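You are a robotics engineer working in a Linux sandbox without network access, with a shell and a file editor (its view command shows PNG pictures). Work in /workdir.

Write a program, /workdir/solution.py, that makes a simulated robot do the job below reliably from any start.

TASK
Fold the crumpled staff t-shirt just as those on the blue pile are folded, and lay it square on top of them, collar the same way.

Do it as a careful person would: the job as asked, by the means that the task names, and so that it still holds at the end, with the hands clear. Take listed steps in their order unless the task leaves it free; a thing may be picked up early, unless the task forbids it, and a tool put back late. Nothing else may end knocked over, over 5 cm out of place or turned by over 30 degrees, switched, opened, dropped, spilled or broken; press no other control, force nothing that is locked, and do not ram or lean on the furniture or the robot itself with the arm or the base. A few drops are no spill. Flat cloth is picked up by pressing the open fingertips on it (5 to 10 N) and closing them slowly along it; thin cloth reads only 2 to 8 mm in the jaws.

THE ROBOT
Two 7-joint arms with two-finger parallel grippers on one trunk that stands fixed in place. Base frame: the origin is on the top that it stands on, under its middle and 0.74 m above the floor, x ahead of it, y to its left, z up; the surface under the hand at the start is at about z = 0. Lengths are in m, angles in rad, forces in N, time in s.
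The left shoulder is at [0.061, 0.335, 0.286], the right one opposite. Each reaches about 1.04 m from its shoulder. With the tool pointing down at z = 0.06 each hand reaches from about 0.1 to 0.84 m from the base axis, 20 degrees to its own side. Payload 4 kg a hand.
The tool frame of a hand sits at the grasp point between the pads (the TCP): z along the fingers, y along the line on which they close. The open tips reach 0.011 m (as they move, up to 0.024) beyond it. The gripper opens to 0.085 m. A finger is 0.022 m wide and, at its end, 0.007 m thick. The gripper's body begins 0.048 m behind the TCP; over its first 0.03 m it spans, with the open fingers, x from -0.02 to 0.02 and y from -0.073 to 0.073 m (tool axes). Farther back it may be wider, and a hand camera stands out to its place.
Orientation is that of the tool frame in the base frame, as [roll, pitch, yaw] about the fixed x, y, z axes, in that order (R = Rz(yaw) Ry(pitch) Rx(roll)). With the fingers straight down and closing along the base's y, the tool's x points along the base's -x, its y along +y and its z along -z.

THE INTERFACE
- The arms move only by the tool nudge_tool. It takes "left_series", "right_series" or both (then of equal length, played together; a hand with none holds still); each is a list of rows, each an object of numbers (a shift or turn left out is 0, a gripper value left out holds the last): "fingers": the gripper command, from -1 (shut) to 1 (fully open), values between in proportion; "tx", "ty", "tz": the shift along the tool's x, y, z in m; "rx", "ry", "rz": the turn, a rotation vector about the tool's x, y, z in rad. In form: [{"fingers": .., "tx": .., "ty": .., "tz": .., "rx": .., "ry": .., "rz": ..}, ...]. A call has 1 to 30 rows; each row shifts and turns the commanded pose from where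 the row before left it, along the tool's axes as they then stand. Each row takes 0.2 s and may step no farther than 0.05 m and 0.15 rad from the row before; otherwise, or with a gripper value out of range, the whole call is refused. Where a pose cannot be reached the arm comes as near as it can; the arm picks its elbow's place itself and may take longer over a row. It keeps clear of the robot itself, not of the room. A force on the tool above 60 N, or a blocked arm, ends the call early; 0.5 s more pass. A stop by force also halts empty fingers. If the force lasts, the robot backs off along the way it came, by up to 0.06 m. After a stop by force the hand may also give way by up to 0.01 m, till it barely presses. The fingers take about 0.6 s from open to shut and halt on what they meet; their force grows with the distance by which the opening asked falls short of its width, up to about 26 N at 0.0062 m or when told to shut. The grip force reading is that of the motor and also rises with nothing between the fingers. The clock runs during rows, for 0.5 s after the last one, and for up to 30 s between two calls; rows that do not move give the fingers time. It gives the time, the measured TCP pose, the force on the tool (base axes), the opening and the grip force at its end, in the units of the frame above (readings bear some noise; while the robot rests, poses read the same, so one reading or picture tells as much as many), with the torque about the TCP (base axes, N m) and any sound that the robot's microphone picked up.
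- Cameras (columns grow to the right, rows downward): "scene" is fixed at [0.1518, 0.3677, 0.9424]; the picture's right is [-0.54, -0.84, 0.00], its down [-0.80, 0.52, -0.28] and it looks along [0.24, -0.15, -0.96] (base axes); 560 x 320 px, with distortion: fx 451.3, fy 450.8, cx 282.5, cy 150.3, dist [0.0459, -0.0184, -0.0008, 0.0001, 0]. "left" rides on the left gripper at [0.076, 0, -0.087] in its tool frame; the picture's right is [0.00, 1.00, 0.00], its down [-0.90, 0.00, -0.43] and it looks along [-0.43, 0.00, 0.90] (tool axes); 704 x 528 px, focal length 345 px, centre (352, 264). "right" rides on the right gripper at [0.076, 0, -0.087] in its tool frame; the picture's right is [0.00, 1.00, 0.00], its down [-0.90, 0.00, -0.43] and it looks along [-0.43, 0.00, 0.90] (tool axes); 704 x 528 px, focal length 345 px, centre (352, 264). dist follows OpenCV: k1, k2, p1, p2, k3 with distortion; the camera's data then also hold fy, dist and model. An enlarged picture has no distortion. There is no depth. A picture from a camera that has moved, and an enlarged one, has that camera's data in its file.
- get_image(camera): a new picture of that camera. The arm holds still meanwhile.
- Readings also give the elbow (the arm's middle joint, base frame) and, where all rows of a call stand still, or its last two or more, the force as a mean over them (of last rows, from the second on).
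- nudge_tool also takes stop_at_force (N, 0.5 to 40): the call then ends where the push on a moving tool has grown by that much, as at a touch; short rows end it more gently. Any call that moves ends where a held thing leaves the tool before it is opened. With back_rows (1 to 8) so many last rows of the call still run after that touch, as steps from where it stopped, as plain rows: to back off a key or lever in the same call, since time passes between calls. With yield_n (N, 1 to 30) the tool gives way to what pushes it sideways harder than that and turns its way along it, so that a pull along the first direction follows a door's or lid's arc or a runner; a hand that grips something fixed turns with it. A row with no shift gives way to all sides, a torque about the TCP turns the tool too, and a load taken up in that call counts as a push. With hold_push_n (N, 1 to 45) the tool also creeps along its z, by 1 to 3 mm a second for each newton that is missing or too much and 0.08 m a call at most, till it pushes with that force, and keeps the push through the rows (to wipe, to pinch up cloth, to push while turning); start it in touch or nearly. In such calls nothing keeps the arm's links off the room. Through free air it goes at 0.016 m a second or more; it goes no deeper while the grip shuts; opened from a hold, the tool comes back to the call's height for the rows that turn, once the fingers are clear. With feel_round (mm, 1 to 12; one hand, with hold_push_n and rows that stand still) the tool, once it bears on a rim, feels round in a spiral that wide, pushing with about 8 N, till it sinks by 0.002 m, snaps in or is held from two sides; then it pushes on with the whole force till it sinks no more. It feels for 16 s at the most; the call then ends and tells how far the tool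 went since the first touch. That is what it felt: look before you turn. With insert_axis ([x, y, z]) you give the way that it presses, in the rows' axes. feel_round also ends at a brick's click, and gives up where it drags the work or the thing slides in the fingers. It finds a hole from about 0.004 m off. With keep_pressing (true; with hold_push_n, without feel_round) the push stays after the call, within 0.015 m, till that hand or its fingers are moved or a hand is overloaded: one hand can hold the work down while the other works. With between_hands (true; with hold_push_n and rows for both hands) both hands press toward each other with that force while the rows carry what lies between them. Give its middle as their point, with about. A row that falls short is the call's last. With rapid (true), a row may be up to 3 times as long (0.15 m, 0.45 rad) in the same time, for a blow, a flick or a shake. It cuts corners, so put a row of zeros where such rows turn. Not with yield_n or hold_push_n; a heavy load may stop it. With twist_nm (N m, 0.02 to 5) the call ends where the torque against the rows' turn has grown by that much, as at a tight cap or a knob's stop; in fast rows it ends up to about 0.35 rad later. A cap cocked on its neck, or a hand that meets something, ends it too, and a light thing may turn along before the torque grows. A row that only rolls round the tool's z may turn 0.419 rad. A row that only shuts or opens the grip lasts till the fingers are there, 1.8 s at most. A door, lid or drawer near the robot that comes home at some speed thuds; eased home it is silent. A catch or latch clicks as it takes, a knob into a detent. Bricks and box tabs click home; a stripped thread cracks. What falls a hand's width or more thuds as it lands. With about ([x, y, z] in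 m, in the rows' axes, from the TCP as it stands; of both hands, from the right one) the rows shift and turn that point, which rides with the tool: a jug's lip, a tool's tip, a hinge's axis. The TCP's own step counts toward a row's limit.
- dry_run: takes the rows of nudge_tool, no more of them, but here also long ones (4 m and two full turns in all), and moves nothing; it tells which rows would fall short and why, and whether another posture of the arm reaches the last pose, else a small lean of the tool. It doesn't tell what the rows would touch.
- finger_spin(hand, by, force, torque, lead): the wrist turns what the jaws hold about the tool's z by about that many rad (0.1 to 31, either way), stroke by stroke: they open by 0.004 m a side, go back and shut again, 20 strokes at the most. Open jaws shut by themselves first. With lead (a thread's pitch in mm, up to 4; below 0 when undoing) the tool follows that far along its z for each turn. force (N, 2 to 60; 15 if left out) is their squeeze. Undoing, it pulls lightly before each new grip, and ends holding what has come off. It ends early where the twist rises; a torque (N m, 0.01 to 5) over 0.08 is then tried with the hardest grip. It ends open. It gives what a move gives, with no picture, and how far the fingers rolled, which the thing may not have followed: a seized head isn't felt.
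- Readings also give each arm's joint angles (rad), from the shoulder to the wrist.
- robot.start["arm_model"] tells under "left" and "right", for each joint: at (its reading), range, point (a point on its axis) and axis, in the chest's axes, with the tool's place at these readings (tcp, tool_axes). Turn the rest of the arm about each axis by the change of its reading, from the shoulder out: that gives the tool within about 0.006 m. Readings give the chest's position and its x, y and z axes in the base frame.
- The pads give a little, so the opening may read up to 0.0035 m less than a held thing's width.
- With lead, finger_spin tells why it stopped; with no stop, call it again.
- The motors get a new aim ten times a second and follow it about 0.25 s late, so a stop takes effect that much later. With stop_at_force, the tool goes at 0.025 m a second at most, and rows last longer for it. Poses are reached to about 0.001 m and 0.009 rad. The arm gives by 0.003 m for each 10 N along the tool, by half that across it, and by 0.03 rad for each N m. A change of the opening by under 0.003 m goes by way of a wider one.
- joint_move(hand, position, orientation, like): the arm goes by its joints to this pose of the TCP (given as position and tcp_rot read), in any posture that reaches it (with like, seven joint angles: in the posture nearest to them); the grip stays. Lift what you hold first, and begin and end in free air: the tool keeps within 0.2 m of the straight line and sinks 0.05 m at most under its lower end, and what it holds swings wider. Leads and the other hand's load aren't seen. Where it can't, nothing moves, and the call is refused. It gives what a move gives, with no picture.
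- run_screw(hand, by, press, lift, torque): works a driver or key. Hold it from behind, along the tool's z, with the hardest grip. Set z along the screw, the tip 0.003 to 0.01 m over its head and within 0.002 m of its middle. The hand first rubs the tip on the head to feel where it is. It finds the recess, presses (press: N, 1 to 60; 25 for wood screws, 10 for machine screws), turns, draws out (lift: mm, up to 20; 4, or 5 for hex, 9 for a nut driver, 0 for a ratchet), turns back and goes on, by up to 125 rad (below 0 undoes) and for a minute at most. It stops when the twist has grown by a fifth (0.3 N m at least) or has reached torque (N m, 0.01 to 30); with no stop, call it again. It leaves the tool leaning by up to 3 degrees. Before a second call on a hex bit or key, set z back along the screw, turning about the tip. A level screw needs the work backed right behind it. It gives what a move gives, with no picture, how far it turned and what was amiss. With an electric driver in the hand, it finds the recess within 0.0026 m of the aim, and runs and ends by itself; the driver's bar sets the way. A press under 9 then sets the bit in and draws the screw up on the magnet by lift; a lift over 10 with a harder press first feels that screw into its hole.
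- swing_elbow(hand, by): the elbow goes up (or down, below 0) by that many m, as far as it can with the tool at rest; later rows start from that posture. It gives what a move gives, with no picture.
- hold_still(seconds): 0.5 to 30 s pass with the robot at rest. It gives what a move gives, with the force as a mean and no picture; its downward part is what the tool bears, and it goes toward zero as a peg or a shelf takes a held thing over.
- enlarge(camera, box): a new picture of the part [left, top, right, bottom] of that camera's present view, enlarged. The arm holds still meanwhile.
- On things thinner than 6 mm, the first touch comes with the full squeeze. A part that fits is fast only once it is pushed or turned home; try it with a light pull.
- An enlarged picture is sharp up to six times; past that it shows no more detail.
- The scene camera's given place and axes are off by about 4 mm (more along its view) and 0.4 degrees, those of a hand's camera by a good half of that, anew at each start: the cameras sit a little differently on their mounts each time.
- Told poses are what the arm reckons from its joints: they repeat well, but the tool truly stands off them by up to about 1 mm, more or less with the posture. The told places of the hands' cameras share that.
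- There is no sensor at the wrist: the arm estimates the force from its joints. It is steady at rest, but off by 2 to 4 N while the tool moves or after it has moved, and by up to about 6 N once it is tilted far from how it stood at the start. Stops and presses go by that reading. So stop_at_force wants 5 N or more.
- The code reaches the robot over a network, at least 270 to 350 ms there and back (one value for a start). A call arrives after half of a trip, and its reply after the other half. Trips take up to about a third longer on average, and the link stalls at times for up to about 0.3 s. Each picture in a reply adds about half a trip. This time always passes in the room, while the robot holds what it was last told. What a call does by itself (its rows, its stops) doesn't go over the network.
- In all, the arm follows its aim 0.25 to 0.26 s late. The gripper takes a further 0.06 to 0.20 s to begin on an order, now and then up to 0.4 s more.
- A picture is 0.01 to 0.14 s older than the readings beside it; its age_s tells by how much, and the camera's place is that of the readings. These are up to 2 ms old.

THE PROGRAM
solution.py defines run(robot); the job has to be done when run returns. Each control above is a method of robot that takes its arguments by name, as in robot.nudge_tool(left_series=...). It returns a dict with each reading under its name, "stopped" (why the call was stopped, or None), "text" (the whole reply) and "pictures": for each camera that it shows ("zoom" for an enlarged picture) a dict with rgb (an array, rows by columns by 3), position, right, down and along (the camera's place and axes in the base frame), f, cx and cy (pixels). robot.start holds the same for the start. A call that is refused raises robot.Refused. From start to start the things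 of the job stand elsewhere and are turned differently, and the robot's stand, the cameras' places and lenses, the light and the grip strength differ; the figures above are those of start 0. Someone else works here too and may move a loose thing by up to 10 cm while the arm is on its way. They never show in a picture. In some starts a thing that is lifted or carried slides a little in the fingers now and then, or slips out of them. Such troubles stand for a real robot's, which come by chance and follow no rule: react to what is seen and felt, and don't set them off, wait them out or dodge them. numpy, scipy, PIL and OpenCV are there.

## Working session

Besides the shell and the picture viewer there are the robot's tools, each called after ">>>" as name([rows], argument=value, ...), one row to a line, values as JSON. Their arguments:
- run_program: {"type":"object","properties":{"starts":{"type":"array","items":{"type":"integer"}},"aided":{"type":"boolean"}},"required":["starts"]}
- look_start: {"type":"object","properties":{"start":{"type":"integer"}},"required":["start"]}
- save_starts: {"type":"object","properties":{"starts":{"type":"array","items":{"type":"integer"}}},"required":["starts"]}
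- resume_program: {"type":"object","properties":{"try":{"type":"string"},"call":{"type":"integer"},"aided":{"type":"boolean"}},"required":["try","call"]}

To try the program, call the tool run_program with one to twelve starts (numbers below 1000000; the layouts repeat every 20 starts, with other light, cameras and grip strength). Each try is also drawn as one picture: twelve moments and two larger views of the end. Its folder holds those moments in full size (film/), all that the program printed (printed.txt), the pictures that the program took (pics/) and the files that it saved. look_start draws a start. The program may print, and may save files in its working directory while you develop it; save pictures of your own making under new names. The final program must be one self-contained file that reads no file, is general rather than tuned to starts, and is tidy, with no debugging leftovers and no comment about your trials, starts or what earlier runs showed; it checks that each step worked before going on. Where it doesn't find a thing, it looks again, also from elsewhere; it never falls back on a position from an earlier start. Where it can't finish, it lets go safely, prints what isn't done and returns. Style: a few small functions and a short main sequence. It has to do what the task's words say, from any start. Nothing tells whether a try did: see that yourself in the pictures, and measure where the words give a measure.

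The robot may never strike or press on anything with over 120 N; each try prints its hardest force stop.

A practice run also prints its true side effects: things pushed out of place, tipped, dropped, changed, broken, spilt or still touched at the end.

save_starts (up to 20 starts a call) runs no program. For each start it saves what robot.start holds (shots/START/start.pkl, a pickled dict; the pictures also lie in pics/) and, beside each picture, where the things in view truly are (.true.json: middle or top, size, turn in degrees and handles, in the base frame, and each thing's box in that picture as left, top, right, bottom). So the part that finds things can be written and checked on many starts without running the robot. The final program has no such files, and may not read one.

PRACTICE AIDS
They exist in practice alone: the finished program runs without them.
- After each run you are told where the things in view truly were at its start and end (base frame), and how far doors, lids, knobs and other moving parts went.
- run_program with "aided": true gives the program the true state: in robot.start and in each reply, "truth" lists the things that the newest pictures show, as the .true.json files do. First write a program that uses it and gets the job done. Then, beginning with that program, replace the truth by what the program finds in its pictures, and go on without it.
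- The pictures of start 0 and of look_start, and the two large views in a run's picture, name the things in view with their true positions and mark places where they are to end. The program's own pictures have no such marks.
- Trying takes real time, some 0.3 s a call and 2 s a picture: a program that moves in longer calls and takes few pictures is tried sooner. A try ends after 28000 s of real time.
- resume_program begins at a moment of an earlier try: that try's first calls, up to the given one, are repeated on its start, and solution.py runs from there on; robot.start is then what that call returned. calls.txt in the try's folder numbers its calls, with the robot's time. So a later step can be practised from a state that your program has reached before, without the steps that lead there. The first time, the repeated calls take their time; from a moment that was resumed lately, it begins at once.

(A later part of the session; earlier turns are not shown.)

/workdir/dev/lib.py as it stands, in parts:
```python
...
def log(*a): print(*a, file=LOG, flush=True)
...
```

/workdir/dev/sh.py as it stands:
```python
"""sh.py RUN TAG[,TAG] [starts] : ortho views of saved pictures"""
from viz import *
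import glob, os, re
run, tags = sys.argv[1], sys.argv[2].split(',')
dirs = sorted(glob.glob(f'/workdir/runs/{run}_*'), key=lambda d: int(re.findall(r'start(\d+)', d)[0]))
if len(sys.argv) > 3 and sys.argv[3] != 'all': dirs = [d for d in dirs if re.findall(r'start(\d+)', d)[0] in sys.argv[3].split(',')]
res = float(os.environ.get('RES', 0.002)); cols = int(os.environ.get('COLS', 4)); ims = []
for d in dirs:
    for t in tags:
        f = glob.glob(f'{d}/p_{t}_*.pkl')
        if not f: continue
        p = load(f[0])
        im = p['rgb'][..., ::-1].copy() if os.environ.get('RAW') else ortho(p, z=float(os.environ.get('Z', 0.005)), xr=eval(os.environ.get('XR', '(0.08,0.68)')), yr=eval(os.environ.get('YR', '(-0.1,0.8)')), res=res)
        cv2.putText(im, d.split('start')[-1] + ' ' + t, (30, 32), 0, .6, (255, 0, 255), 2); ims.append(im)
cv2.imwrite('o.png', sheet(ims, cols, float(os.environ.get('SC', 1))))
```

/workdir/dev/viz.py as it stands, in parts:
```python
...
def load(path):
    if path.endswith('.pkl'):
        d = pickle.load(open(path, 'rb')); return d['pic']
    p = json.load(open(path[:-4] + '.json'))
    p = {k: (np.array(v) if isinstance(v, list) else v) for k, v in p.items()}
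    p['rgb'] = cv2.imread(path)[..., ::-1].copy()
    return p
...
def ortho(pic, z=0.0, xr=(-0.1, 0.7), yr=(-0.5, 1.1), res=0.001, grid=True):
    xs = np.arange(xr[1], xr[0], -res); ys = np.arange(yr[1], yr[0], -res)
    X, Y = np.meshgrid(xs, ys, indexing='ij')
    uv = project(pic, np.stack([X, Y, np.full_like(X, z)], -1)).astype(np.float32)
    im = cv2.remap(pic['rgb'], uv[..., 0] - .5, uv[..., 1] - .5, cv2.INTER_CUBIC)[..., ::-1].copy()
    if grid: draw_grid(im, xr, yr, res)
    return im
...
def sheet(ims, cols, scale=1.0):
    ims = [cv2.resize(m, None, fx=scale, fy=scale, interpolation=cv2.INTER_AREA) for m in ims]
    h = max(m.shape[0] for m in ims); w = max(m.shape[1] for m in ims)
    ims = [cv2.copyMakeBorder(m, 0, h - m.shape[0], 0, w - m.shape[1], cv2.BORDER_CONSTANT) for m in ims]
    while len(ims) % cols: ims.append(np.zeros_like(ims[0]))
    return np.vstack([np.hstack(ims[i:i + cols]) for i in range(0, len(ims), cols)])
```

View /workdir/dev/o1.png

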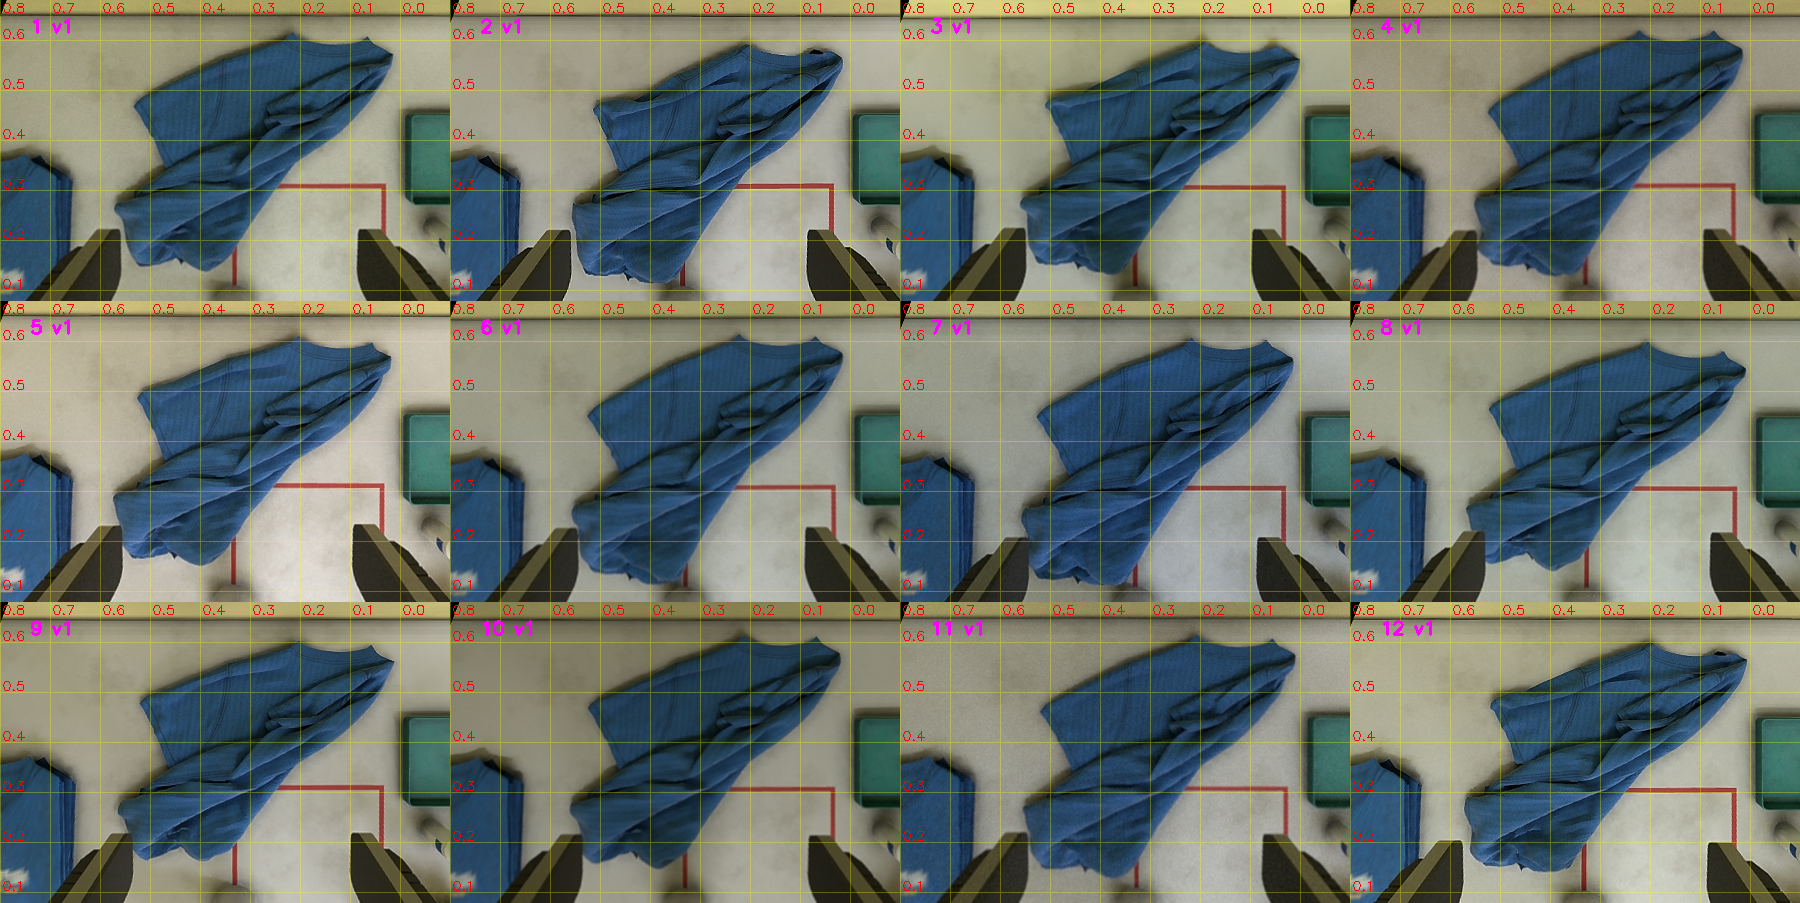

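View /workdir/dev/o.png

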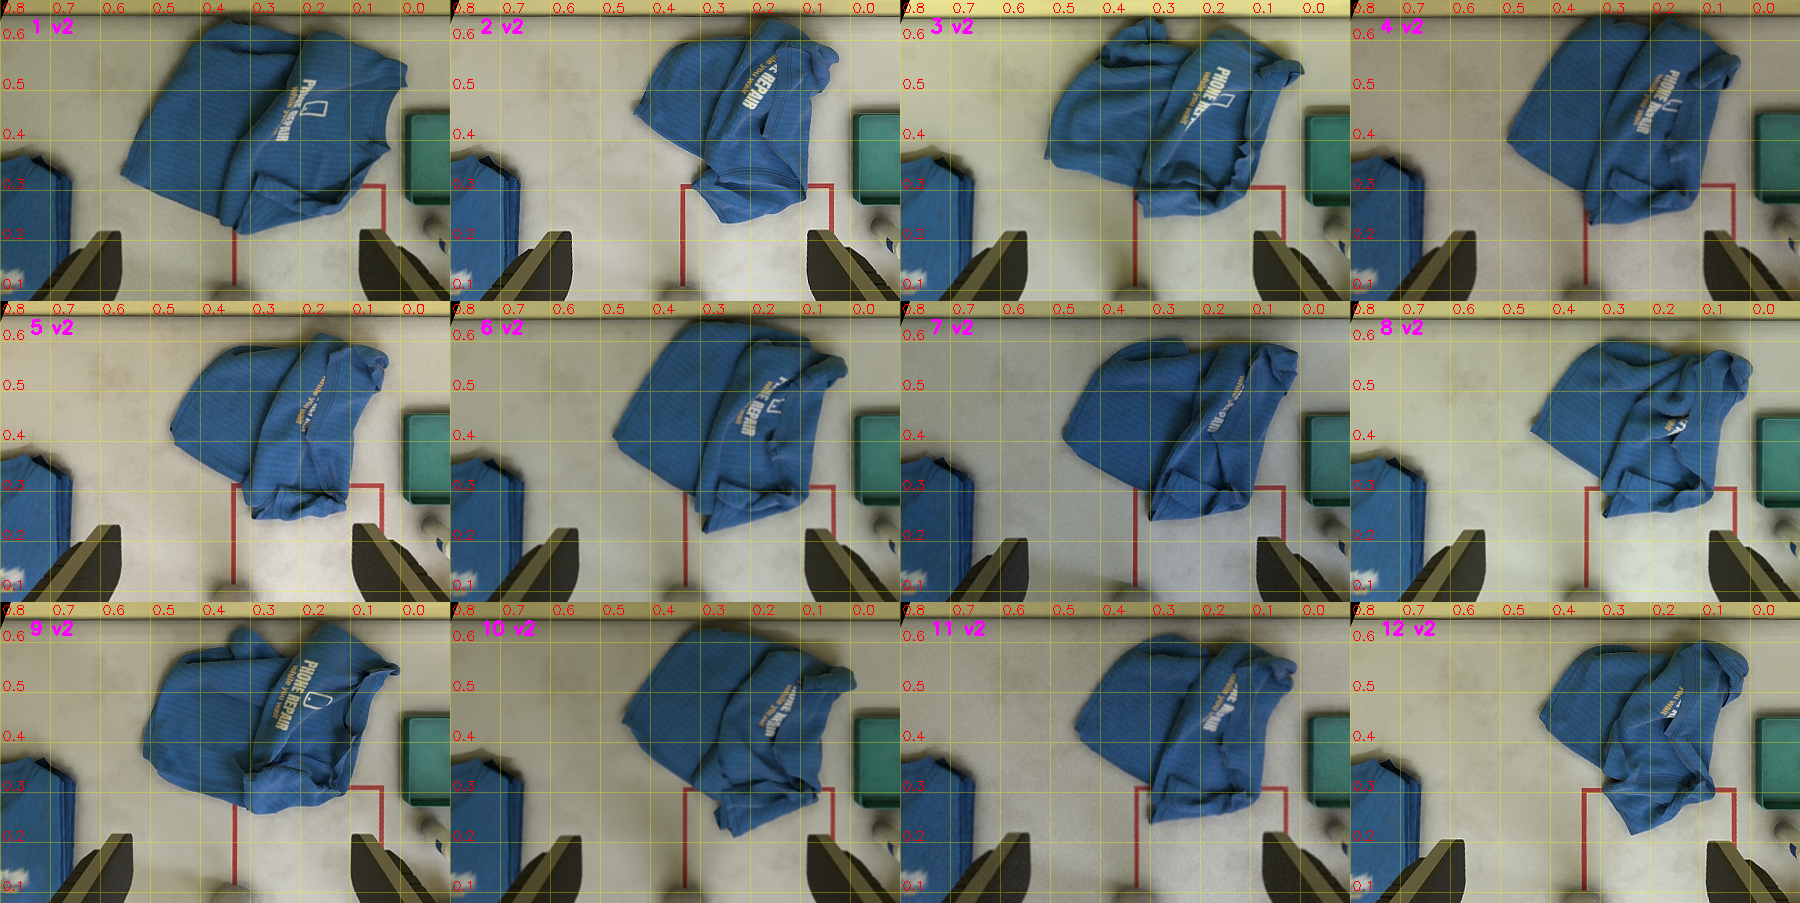

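```bash
cd /workdir/dev; RES=0.002 COLS=4 python3 sh.py 007 v2; cp o.png o1.png; RES=0.0015 COLS=3 XR='(-0.05,0.68)' YR='(-0.1,0.98)' RES=0.002 Z=0.02 python3 sh.py 011 v3,mid,v4 1,3,9; cat ../runs/011_start1/log.txt | cut -c1-220
```

```text
{}
[pile] real 5 t 5.5
    l [0.3101, 0.7901, 0.3205] F [1.4, -1.4, -0.5] open 0.0852 0.0 q [-1.01, 0.47, 0.24, 1.21, -0.24, 1.42, 1.25]
    r [0.4602, -0.0796, 0.2992] F [-1.4, -0.6, -0.7] open 0.0852 0.1 q [0.91, 0.43, 0.55, 1.39, -0.22, 1.39, 0.25]
[ready] real 15 t 12.6
    l [0.4803, 0.42, 0.4401] F [0.5, 0.8, -0.6] open 0.0852 0.0 q [-0.21, 0.25, 0.01, 1.14, -0.01, 1.7, 0.22]
    r [0.4602, -0.0799, 0.3] F [-0.4, -1.9, -0.6] open 0.0852 0.2 q [0.6, 0.4, 0.07, 1.37, -0.03, 1.37, 0.08]
neck 1.043969539727064 [0.55433997 0.55370805] [0.40353095 0.61009124]
tip [0.58196025 0.51177611] [0.56082841 0.50170409] 5.500663895310282
[near] real 27 t 16.4
    l [0.5596, 0.5011, 0.0326] F [0.0, 0.1, 0.2] open 0.0424 0.0 q [-0.44, 0.73, -0.08, 1.89, -0.15, 0.22, 0.42]
[pinch] real 92 t 19.8
    l [0.5628, 0.501, 0.0294] F [0.4, -1.2, 7.4] open 0.0028 43.9 q [-0.44, 0.74, -0.09, 1.89, -0.15, 0.21, 0.43]
[drag] real 195 t 24.1
    l [0.5501, 0.0301, 0.0302] F [-0.1, 0.8, 0.4] open 0.0028 44.2 q [0.47, 0.84, -0.09, 1.57, 0.04, 0.57, 0.21]
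    r [0.4602, -0.0801, 0.3] F [1.0, -1.5, -0.8] open 0.0852 0.0 q [0.6, 0.4, 0.07, 1.37, -0.03, 1.37, 0.08]
[v1] real 244 t 29.1
    l [0.4789, 0.3203, 0.4603] F [0.1, -0.1, -1.3] open 0.0852 0.0 q [0.12, 0.23, 0.14, 1.11, -0.03, 1.75, 0.01]
    r [0.4602, -0.0799, 0.3] F [0.2, -1.0, -1.3] open 0.0852 0.1 q [0.6, 0.4, 0.07, 1.37, -0.03, 1.37, 0.08]
    truth {'own_corners': [[0.3, 0.529, 0.007], [0.17, 0.422, 0.002], [0.486, 0.512, 0.004], [0.462, 0.224, 0.024]], 'neck': [0.59, 0.144, 0.002], 'top_z': 0.064, 'lies_open': 0.4}
neck 0.45364214740056114 [0.60344313 0.0649766 ] [0.61281007 0.21620851]
grips [0.53763889 0.35818302] [0.55990915 0.0355774 ] 22.024360692699858 -35.27019997491969
[near] real 258 t 32.8
    l [0.5374, 0.3576, 0.0304] F [0.3, -0.1, 0.7] open 0.0424 0.1 q [0.06, 0.76, 0.18, 1.74, -0.2, 0.66, -0.15]
    r [0.5606, 0.0365, 0.0334] F [-1.1, -1.5, -1.6] open 0.0428 0.0 q [0.9, 1.0, 0.37, 1.22, -0.17, 0.92, -1.21]
[pinch] real 435 t 40.2
    l [0.5395, 0.356, 0.0265] F [0.1, -0.5, 6.4] open 0.0044 8.0 q [0.05, 0.77, 0.18, 1.74, -0.21, 0.65, -0.14]
    r [0.5636, 0.0389, 0.0269] F [0.4, 1.8, 6.9] open 0.0052 10.5 q [0.89, 1.0, 0.36, 1.23, -0.18, 0.89, -1.2]
[hang] real 551 t 46.1
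    l [0.3767, 0.5776, 0.677] F [0.7, -1.0, -0.9] open 0.004 5.9 q [-0.14, -0.06, 0.42, 0.88, 0.12, 1.66, -0.09]
    r [0.5844, 0.3556, 0.698] F [1.1, 1.7, -2.6] open 0.0048 8.1 q [1.09, 0.66, 0.2, 0.64, 0.56, 0.36, -0.65]
[laid] real 729 t 52.5
    l [0.2771, 0.1424, 0.0368] F [1.0, 0.6, 0.9] open 0.004 6.4 q [0.72, 0.52, 0.01, 2.37, -0.01, 0.25, -1.4]
    r [0.5712, 0.0599, 0.0367] F [0.3, 3.0, 0.9] open 0.0048 8.8 q [0.13, 1.01, -0.63, 1.52, 0.41, 0.4, 0.52]
[v2] real 787 t 58.0
    l [0.4805, 0.3216, 0.4588] F [-0.6, -0.7, -2.1] open 0.0852 0.1 q [0.19, 0.24, 0.25, 1.1, -0.06, 1.76, 0.04]
    r [0.4605, -0.0796, 0.3005] F [-0.3, -0.2, -1.4] open 0.0388 0.1 q [0.26, 0.44, -0.48, 1.36, 0.2, 1.38, -0.11]
    truth {'own_corners': [[0.612, 0.311, 0.002], [0.331, 0.557, 0.002], [0.298, 0.272, 0.027], [0.526, 0.182, 0.038]], 'neck': [0.453, 0.023, 0.002], 'top_z': 0.063, 'lies_open': 0.48}
print [0.45990126 0.20116529] -116.5 0.8656738
s3 [0.37975422 0.02085003] [0.33370465 0.08754088] 66.82229656519125 [0.33034526 0.55705131] [0.40887771 0.50022444] 61.6414357431968
[near] real 801 t 64.8
    l [0.4083, 0.4999, 0.03] F [-0.6, -0.3, 0.4] open 0.0428 0.1 q [-0.2, 0.66, 0.36, 2.06, -0.46, 0.5, -0.17]
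    r [0.3351, 0.0888, 0.0303] F [-0.5, 0.2, 0.9] open 0.0428 0.1 q [0.92, 0.79, -0.1, 1.66, 0.12, 0.69, 0.07]
[pinch] real 936 t 72.7
    l [0.409, 0.4995, 0.0277] F [-0.2, 1.1, 7.3] open 0.004 7.5 q [-0.2, 0.66, 0.35, 2.06, -0.47, 0.49, -0.18]
    r [0.3354, 0.0905, 0.0267] F [-1.0, -0.6, 7.0] open 0.0036 7.0 q [0.92, 0.8, -0.11, 1.66, 0.12, 0.67, 0.08]
[lift3] real 959 t 73.9
    l [0.4083, 0.4991, 0.0853] F [-0.3, 0.3, -1.9] open 0.004 7.3 q [-0.13, 0.54, 0.45, 2.03, -0.37, 0.65, -0.26]
    r [0.3357, 0.0892, 0.0817] F [-0.3, -1.4, -0.7] open 0.0036 5.7 q [0.91, 0.71, -0.12, 1.63, 0.11, 0.8, 0.08]
[hang3] real 1015 t 77.4
    l [0.4199, 0.6503, 0.5705] F [1.1, -1.5, -0.6] open 0.004 7.0 q [-0.56, 0.25, 0.74, 0.92, -0.71, 1.78, -0.56]
    r [0.4201, 0.0224, 0.5704] F [2.1, 1.4, -2.2] open 0.0036 6.4 q [0.56, -0.03, -0.26, 1.33, 0.09, 1.07, 0.74]
[laid3] real 1079 t 83.4
    l [0.3217, 0.6494, 0.0641] F [1.7, -3.5, 2.3] open 0.0044 8.8 q [-0.85, 0.61, 0.46, 2.21, -1.34, 0.7, 0.86]
    r [0.3225, 0.0201, 0.0436] F [0.2, 1.6, -2.7] open 0.0036 6.0 q [1.46, 0.68, 0.34, 2.12, 0.78, 0.29, -0.39]
[v3] real 1101 t 89.5
    l [0.4796, 0.3193, 0.4576] F [0.5, 0.8, 0.2] open 0.0852 0.1 q [0.12, 0.23, 0.13, 1.11, -0.03, 1.75, 0.01]
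    r [0.4597, -0.0791, 0.2996] F [-1.6, -1.9, -0.3] open 0.0256 0.2 q [0.71, 0.41, 0.24, 1.37, -0.09, 1.38, 0.13]
    truth {'own_corners': [[0.505, 0.627, 0.002], [0.384, 0.64, 0.002], [0.513, 0.118, 0.017], [0.426, 0.126, 0.001]], 'neck': [0.455, -0.007, 0.002], 'top_z': 0.036, 'lies_open': 0.53}
strip 0.3461741904548878 0.3042879564803446 0.5945878642087534
[near] real 1119 t 99.2
    l [0.5676, 0.3465, 0.0364] F [1.1, -0.3, 0.4] open 0.0428 0.0 q [-0.06, 0.69, -0.02, 2.07, 0.12, -0.03, -0.08]
    r [0.3292, 0.3453, 0.0359] F [1.1, 0.1, -1.4] open 0.0424 0.0 q [1.26, 1.18, 0.09, 0.73, 0.04, 1.1, -0.73]
[pinch] real 1207 t 106.9
    l [0.5739, 0.3469, 0.0291] F [-0.8, 0.1, 6.7] open 0.0052 6.6 q [-0.05, 0.71, -0.01, 2.06, 0.12, -0.06, -0.08]
    r [0.3329, 0.3483, 0.0281] F [0.7, -1.1, 7.0] open 0.0024 43.9 q [1.26, 1.2, 0.09, 0.72, 0.04, 1.08, -0.73]
[back] real 1240 t 110.1
    l [0.5679, 0.0947, 0.2203] F [0.0, 0.4, -0.3] open 0.0032 44.1 q [0.28, 0.4, -0.17, 1.77, 0.03, 0.5, -0.43]
    r [0.3293, 0.0944, 0.2194] F [0.4, 0.4, -0.7] open 0.0024 44.0 q [0.92, 0.38, -0.02, 1.71, -0.12, 0.81, -0.61]
[rolled] real 1281 t 114.4
    l [0.5693, 0.5507, 0.0854] F [0.4, -0.5, 0.0] open 0.0032 44.2 q [-0.79, 0.69, -0.37, 1.89, -0.06, 0.2, 0.6]
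    r [0.3278, 0.5498, 0.0838] F [3.7, 0.6, 0.1] open 0.0024 44.2 q [1.26, 1.26, -0.0, 0.7, -0.1, 0.35, -0.92]
    truth {'own_corners': [[0.509, 0.412, 0.002], [0.393, 0.421, 0.002], [0.496, 0.348, 0.019], [0.421, 0.353, 0.011]], 'neck': [0.439, 0.219, 0.003], 'top_z': 0.078, 'lies_open': 0.29}
[turned] real 1323 t 118.3
    l [0.4033, 0.7101, 0.0861] F [0.5, -1.0, -0.3] open 0.0028 43.8 q [-0.83, 0.59, 0.04, 1.91, -0.17, 0.36, 0.28]
    r [0.2256, 0.5496, 0.085] F [0.8, 0.5, -0.3] open 0.0024 43.1 q [1.19, 1.23, -0.35, 0.84, 0.03, 0.29, -0.47]
[free4] real 1366 t 122.3
    l [0.4035, 0.7098, 0.0859] F [0.0, -0.2, -1.0] open 0.0028 43.9 q [-0.83, 0.59, 0.04, 1.91, -0.17, 0.36, 0.28]
    r [0.3601, 0.3589, 0.3193] F [2.7, 1.1, 0.6] open 0.0852 0.1 q [0.5, 0.84, -0.95, 1.26, 0.25, 0.5, 0.62]
    truth {'own_corners': [[0.447, 0.559, 0.002], [0.351, 0.492, 0.002], [0.475, 0.502, 0.019], [0.415, 0.459, 0.011]], 'neck': [0.509, 0.366, 0.003], 'top_z': 0.08, 'lies_open': 0.31}
[dragged] real 1410 t 125.1
    l [0.2792, 0.7754, 0.0854] F [0.8, -0.5, -0.8] open 0.0028 43.7 q [-1.07, 0.56, 0.07, 2.0, -0.22, 0.27, 0.32]
    truth {'own_corners': [[0.392, 0.662, 0.002], [0.339, 0.554, 0.002], [0.442, 0.624, 0.02], [0.41, 0.558, 0.011]], 'neck': [0.537, 0.524, 0.003], 'top_z': 0.08, 'lies_open': 0.3}
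[dragged] real 1476 t 127.8
    l [0.155, 0.8405, 0.0847] F [-0.1, -0.2, 0.9] open 0.0028 43.7 q [-1.39, 0.58, -0.01, 2.1, -0.24, -0.05, 0.35]
    truth {'own_corners': [[0.398, 0.724, 0.025], [0.313, 0.63, 0.002], [0.352, 0.728, 0.062], [0.341, 0.653, 0.048]], 'neck': [0.458, 0.67, 0.002], 'top_z': 0.077, 'lies_open': 0.28}
[dragged] real 1559 t 130.5
    l [0.0272, 0.9076, 0.0845] F [0.9, -0.3, 0.0] open 0.0028 43.7 q [-1.53, 0.72, 0.03, 2.16, -0.24, -0.54, 0.23]
    truth {'own_corners': [[0.287, 0.832, 0.045], [0.287, 0.67, 0.041], [0.234, 0.831, 0.063], [0.232, 0.755, 0.05]], 'neck': [0.362, 0.781, 0.041], 'top_z': 0.08, 'lies_open': 0.31}
[end] real 1660 t 137.2
    l [0.3096, 0.7913, 0.3209] F [0.6, 0.6, -0.8] open 0.0852 0.0 q [-1.24, 0.49, -0.14, 1.19, -0.06, 1.41, 1.12]
    r [0.459, -0.0801, 0.2983] F [1.2, -2.6, -1.4] open 0.0852 0.0 q [0.33, 0.43, -0.35, 1.37, 0.14, 1.38, -0.07]
    truth {'own_corners': [[0.287, 0.832, 0.045], [0.287, 0.67, 0.041], [0.235, 0.831, 0.063], [0.232, 0.755, 0.05]], 'neck': [0.362, 0.781, 0.041], 'top_z': 0.074, 'lies_open': 0.31}
print [0.156 0.786] 2.5 0.93948454
```

View /workdir/dev/o1.png

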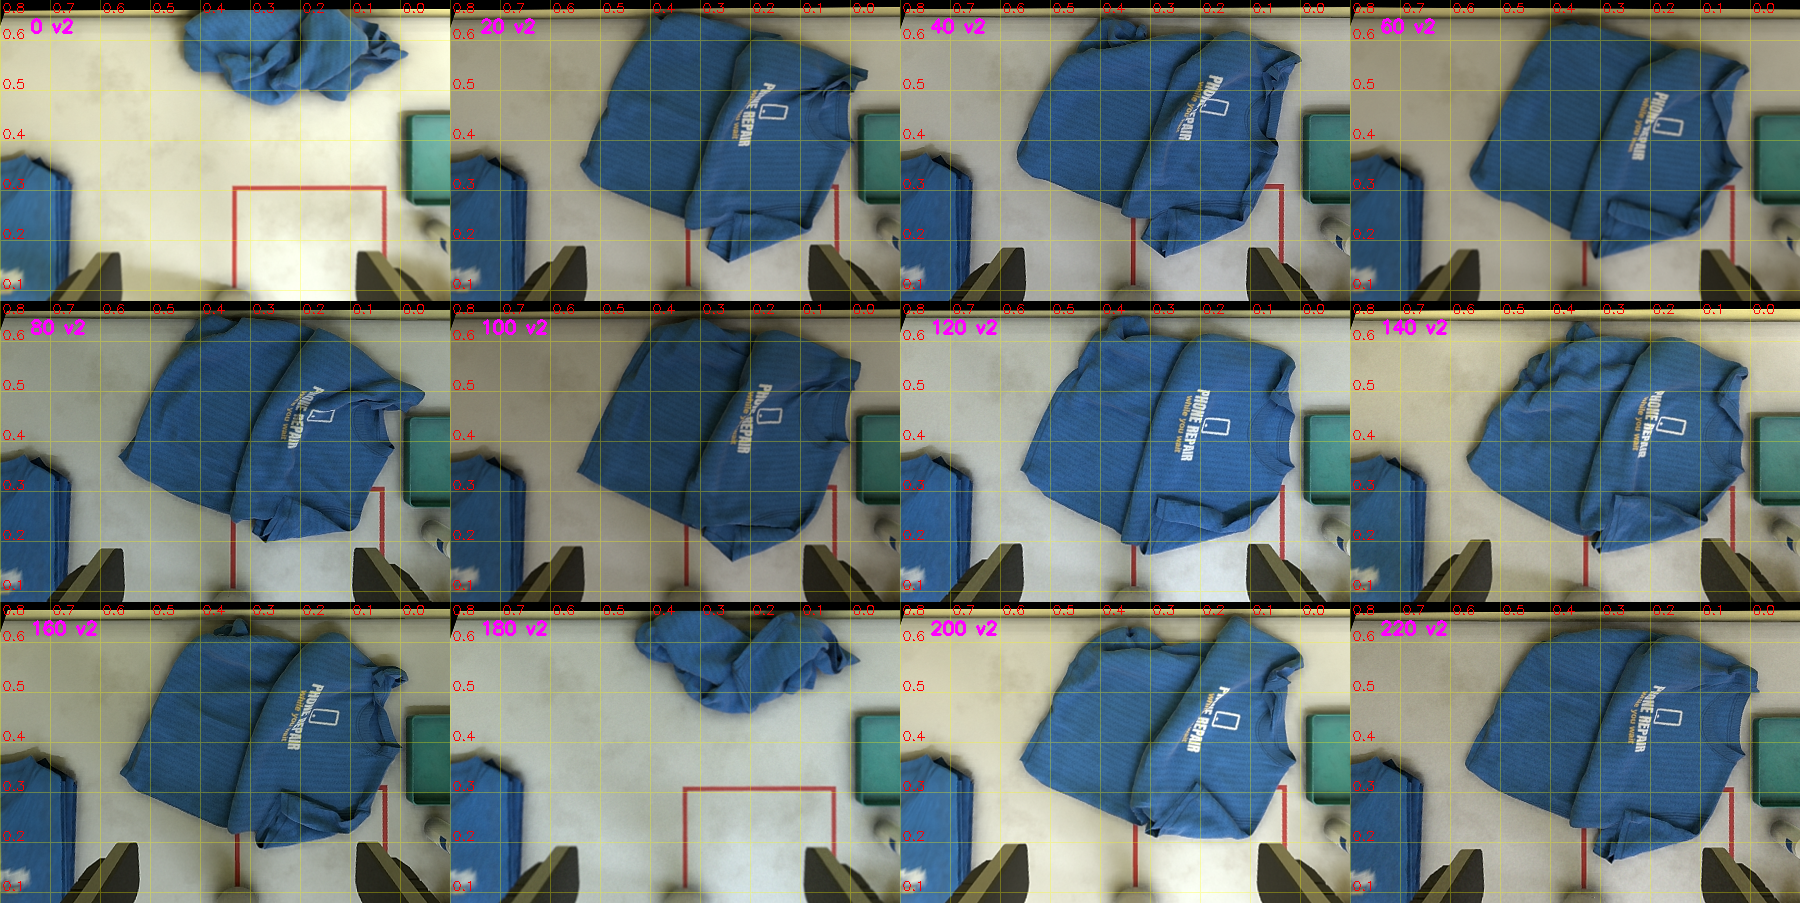

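View /workdir/dev/o.png

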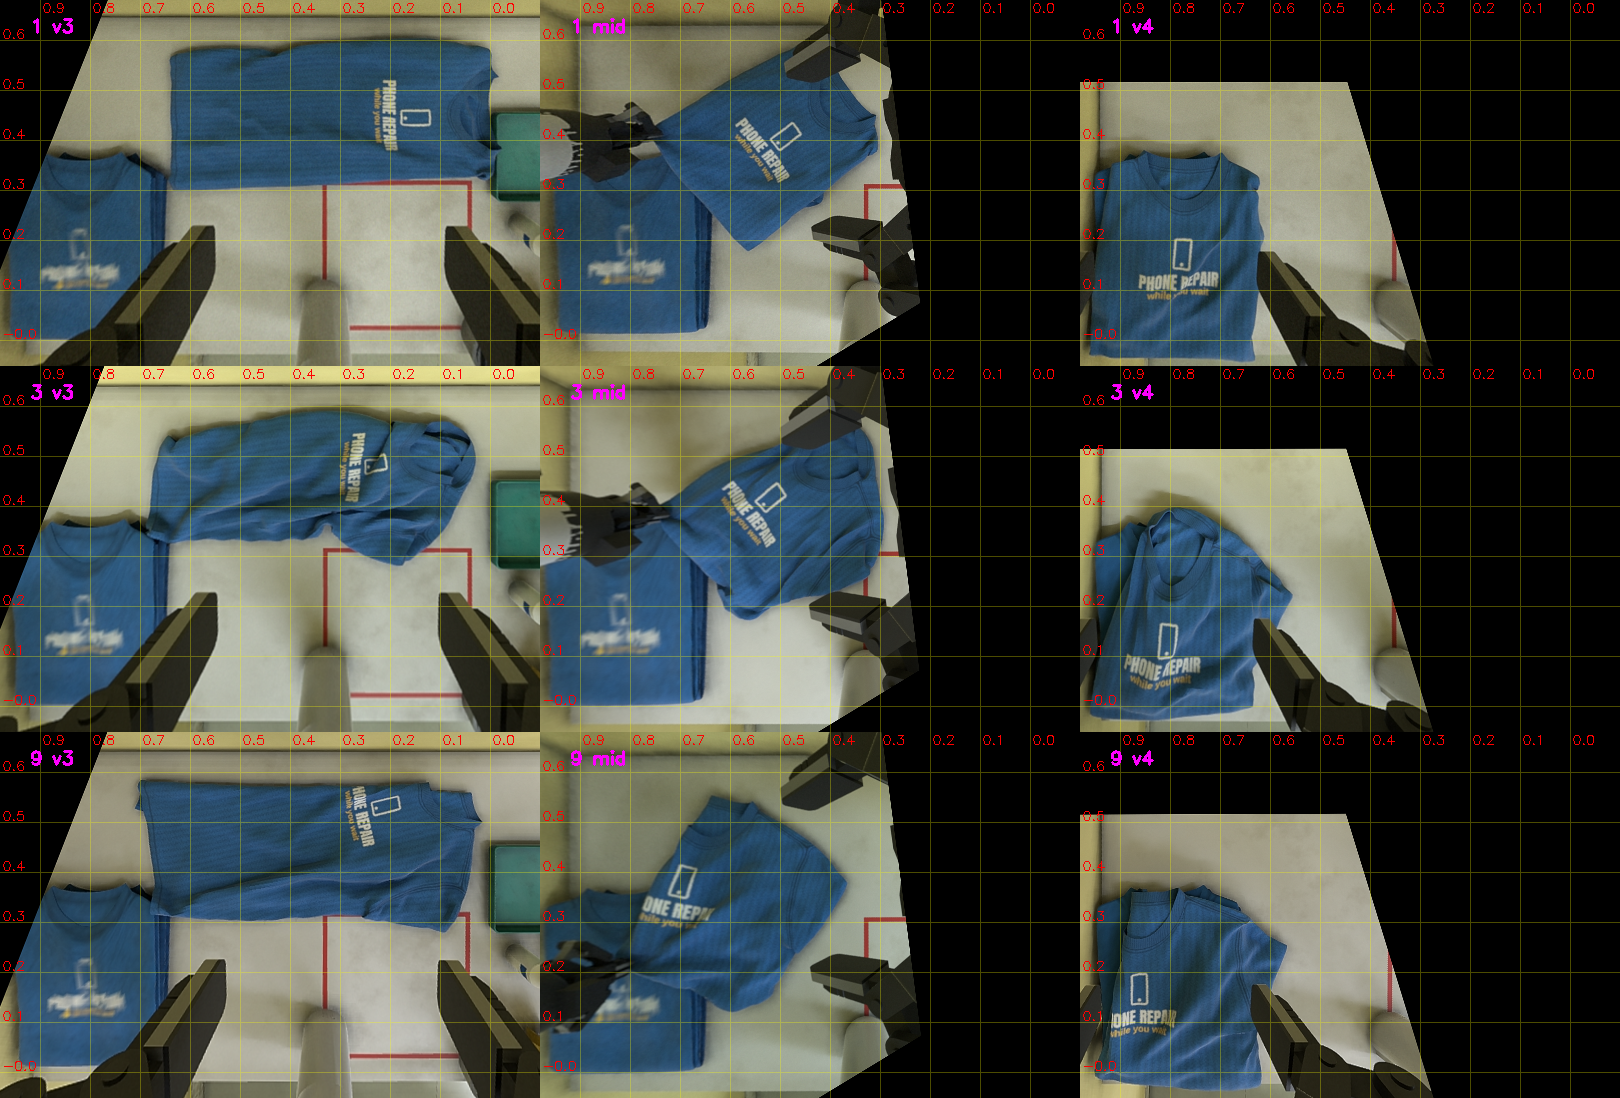

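View /workdir/runs/011_start1/film.png

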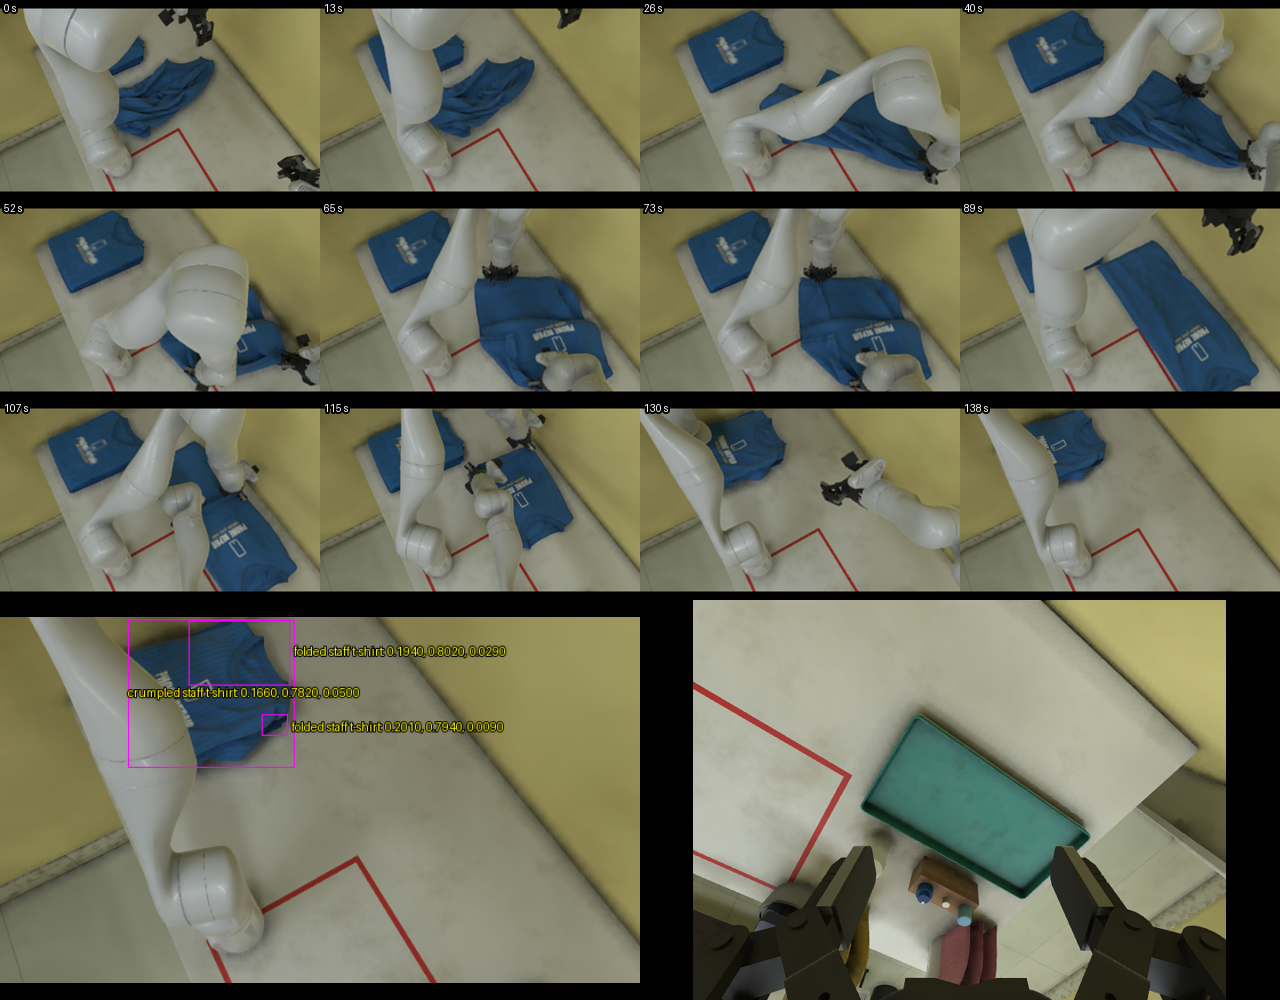

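```bash
cd /workdir/dev; cat viz.py; cat > t.py <<'E'
from viz import *
import re
ims=[]
for f,z in (('011_start1/p_pile_left',0.039),('011_start1/p_v4_left',0.06)):
    p=load(f'/workdir/runs/{f}.pkl'); ims.append(ortho(p,z=z,xr=(-0.08,0.45),yr=(0.55,1.0),res=0.001))
ims.append(cv2.resize(p['rgb'][...,::-1],(706,530)))
cv2.imwrite('o.png',np.hstack(ims))
ims=[]
for s in range(1,13):
    p=load(f'/workdir/runs/011_start{s}/p_v1_left.pkl'); im=ortho(p,z=0.01,xr=(0.42,0.66),yr=(-0.03,0.42),res=0.001)
    L=open(f'/workdir/runs/011_start{s}/log.txt').read(); v=[float(x) for x in re.findall(r'-?\d+\.\d*',re.search(r'grips.*',L).group())]
    for x,y in (v[:2],v[2:4]): cv2.circle(im,(int((0.42-y)/.001),int((0.66-x)/.001)),4,(0,255,255),-1)
    cv2.putText(im,str(s),(30,40),0,.7,(255,0,255),2); ims.append(im)
cv2.imwrite('o1.png',sheet(ims,4,1))
E
python3 t.py
```

```text
import numpy as np, cv2, pickle, json, sys
def load(path):
    if path.endswith('.pkl'):
        d = pickle.load(open(path, 'rb')); return d['pic']
    p = json.load(open(path[:-4] + '.json'))
    p = {k: (np.array(v) if isinstance(v, list) else v) for k, v in p.items()}
    p['rgb'] = cv2.imread(path)[..., ::-1].copy()
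    return p
def project(pic, P):
    d = np.asarray(P, float) - pic['position']
    z = d @ pic['along']; x = d @ pic['right'] / z; y = d @ pic['down'] / z
    if 'dist' in pic:
        k1, k2, p1, p2, k3 = pic['dist']; r = x * x + y * y; s = 1 + k1 * r + k2 * r * r + k3 * r ** 3
        x, y = x * s + 2 * p1 * x * y + p2 * (r + 2 * x * x), y * s + p1 * (r + 2 * y * y) + 2 * p2 * x * y
    u = pic['f'] * x + pic['cx']; v = pic.get('fy', pic['f']) * y + pic['cy']
    return np.stack([np.where(z > 0, u, -1), np.where(z > 0, v, -1)], -1)
def ortho(pic, z=0.0, xr=(-0.1, 0.7), yr=(-0.5, 1.1), res=0.001, grid=True):
    xs = np.arange(xr[1], xr[0], -res); ys = np.arange(yr[1], yr[0], -res)
    X, Y = np.meshgrid(xs, ys, indexing='ij')
    uv = project(pic, np.stack([X, Y, np.full_like(X, z)], -1)).astype(np.float32)
    im = cv2.remap(pic['rgb'], uv[..., 0] - .5, uv[..., 1] - .5, cv2.INTER_CUBIC)[..., ::-1].copy()
    if grid: draw_grid(im, xr, yr, res)
    return im
def draw_grid(im, xr, yr, res):
    ov = im.copy()
    for x in np.arange(np.ceil(xr[0] * 10), xr[1] * 10 + .01) / 10:
        r = int(round((xr[1] - x) / res)); cv2.line(ov, (0, r), (im.shape[1], r), (0, 255, 255), 1); cv2.putText(im, f'{x:.1f}', (2, r - 2), 0, .45, (0, 0, 255), 1); cv2.putText(ov, f'{x:.1f}', (2, r - 2), 0, .45, (0, 0, 255), 1)
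    for y in np.arange(np.ceil(yr[0] * 10), yr[1] * 10 + .01) / 10:
        c = int(round((yr[1] - y) / res)); cv2.line(ov, (c, 0), (c, im.shape[0]), (0, 255, 255), 1); cv2.putText(im, f'{y:.1f}', (c + 2, 12), 0, .45, (0, 0, 255), 1); cv2.putText(ov, f'{y:.1f}', (c + 2, 12), 0, .45, (0, 0, 255), 1)
    cv2.addWeighted(ov, .3, im, .7, 0, im)
def sheet(ims, cols, scale=1.0):
    ims = [cv2.resize(m, None, fx=scale, fy=scale, interpolation=cv2.INTER_AREA) for m in ims]
    h = max(m.shape[0] for m in ims); w = max(m.shape[1] for m in ims)
    ims = [cv2.copyMakeBorder(m, 0, h - m.shape[0], 0, w - m.shape[1], cv2.BORDER_CONSTANT) for m in ims]
    while len(ims) % cols: ims.append(np.zeros_like(ims[0]))
    return np.vstack([np.hstack(ims[i:i + cols]) for i in range(0, len(ims), cols)])
```

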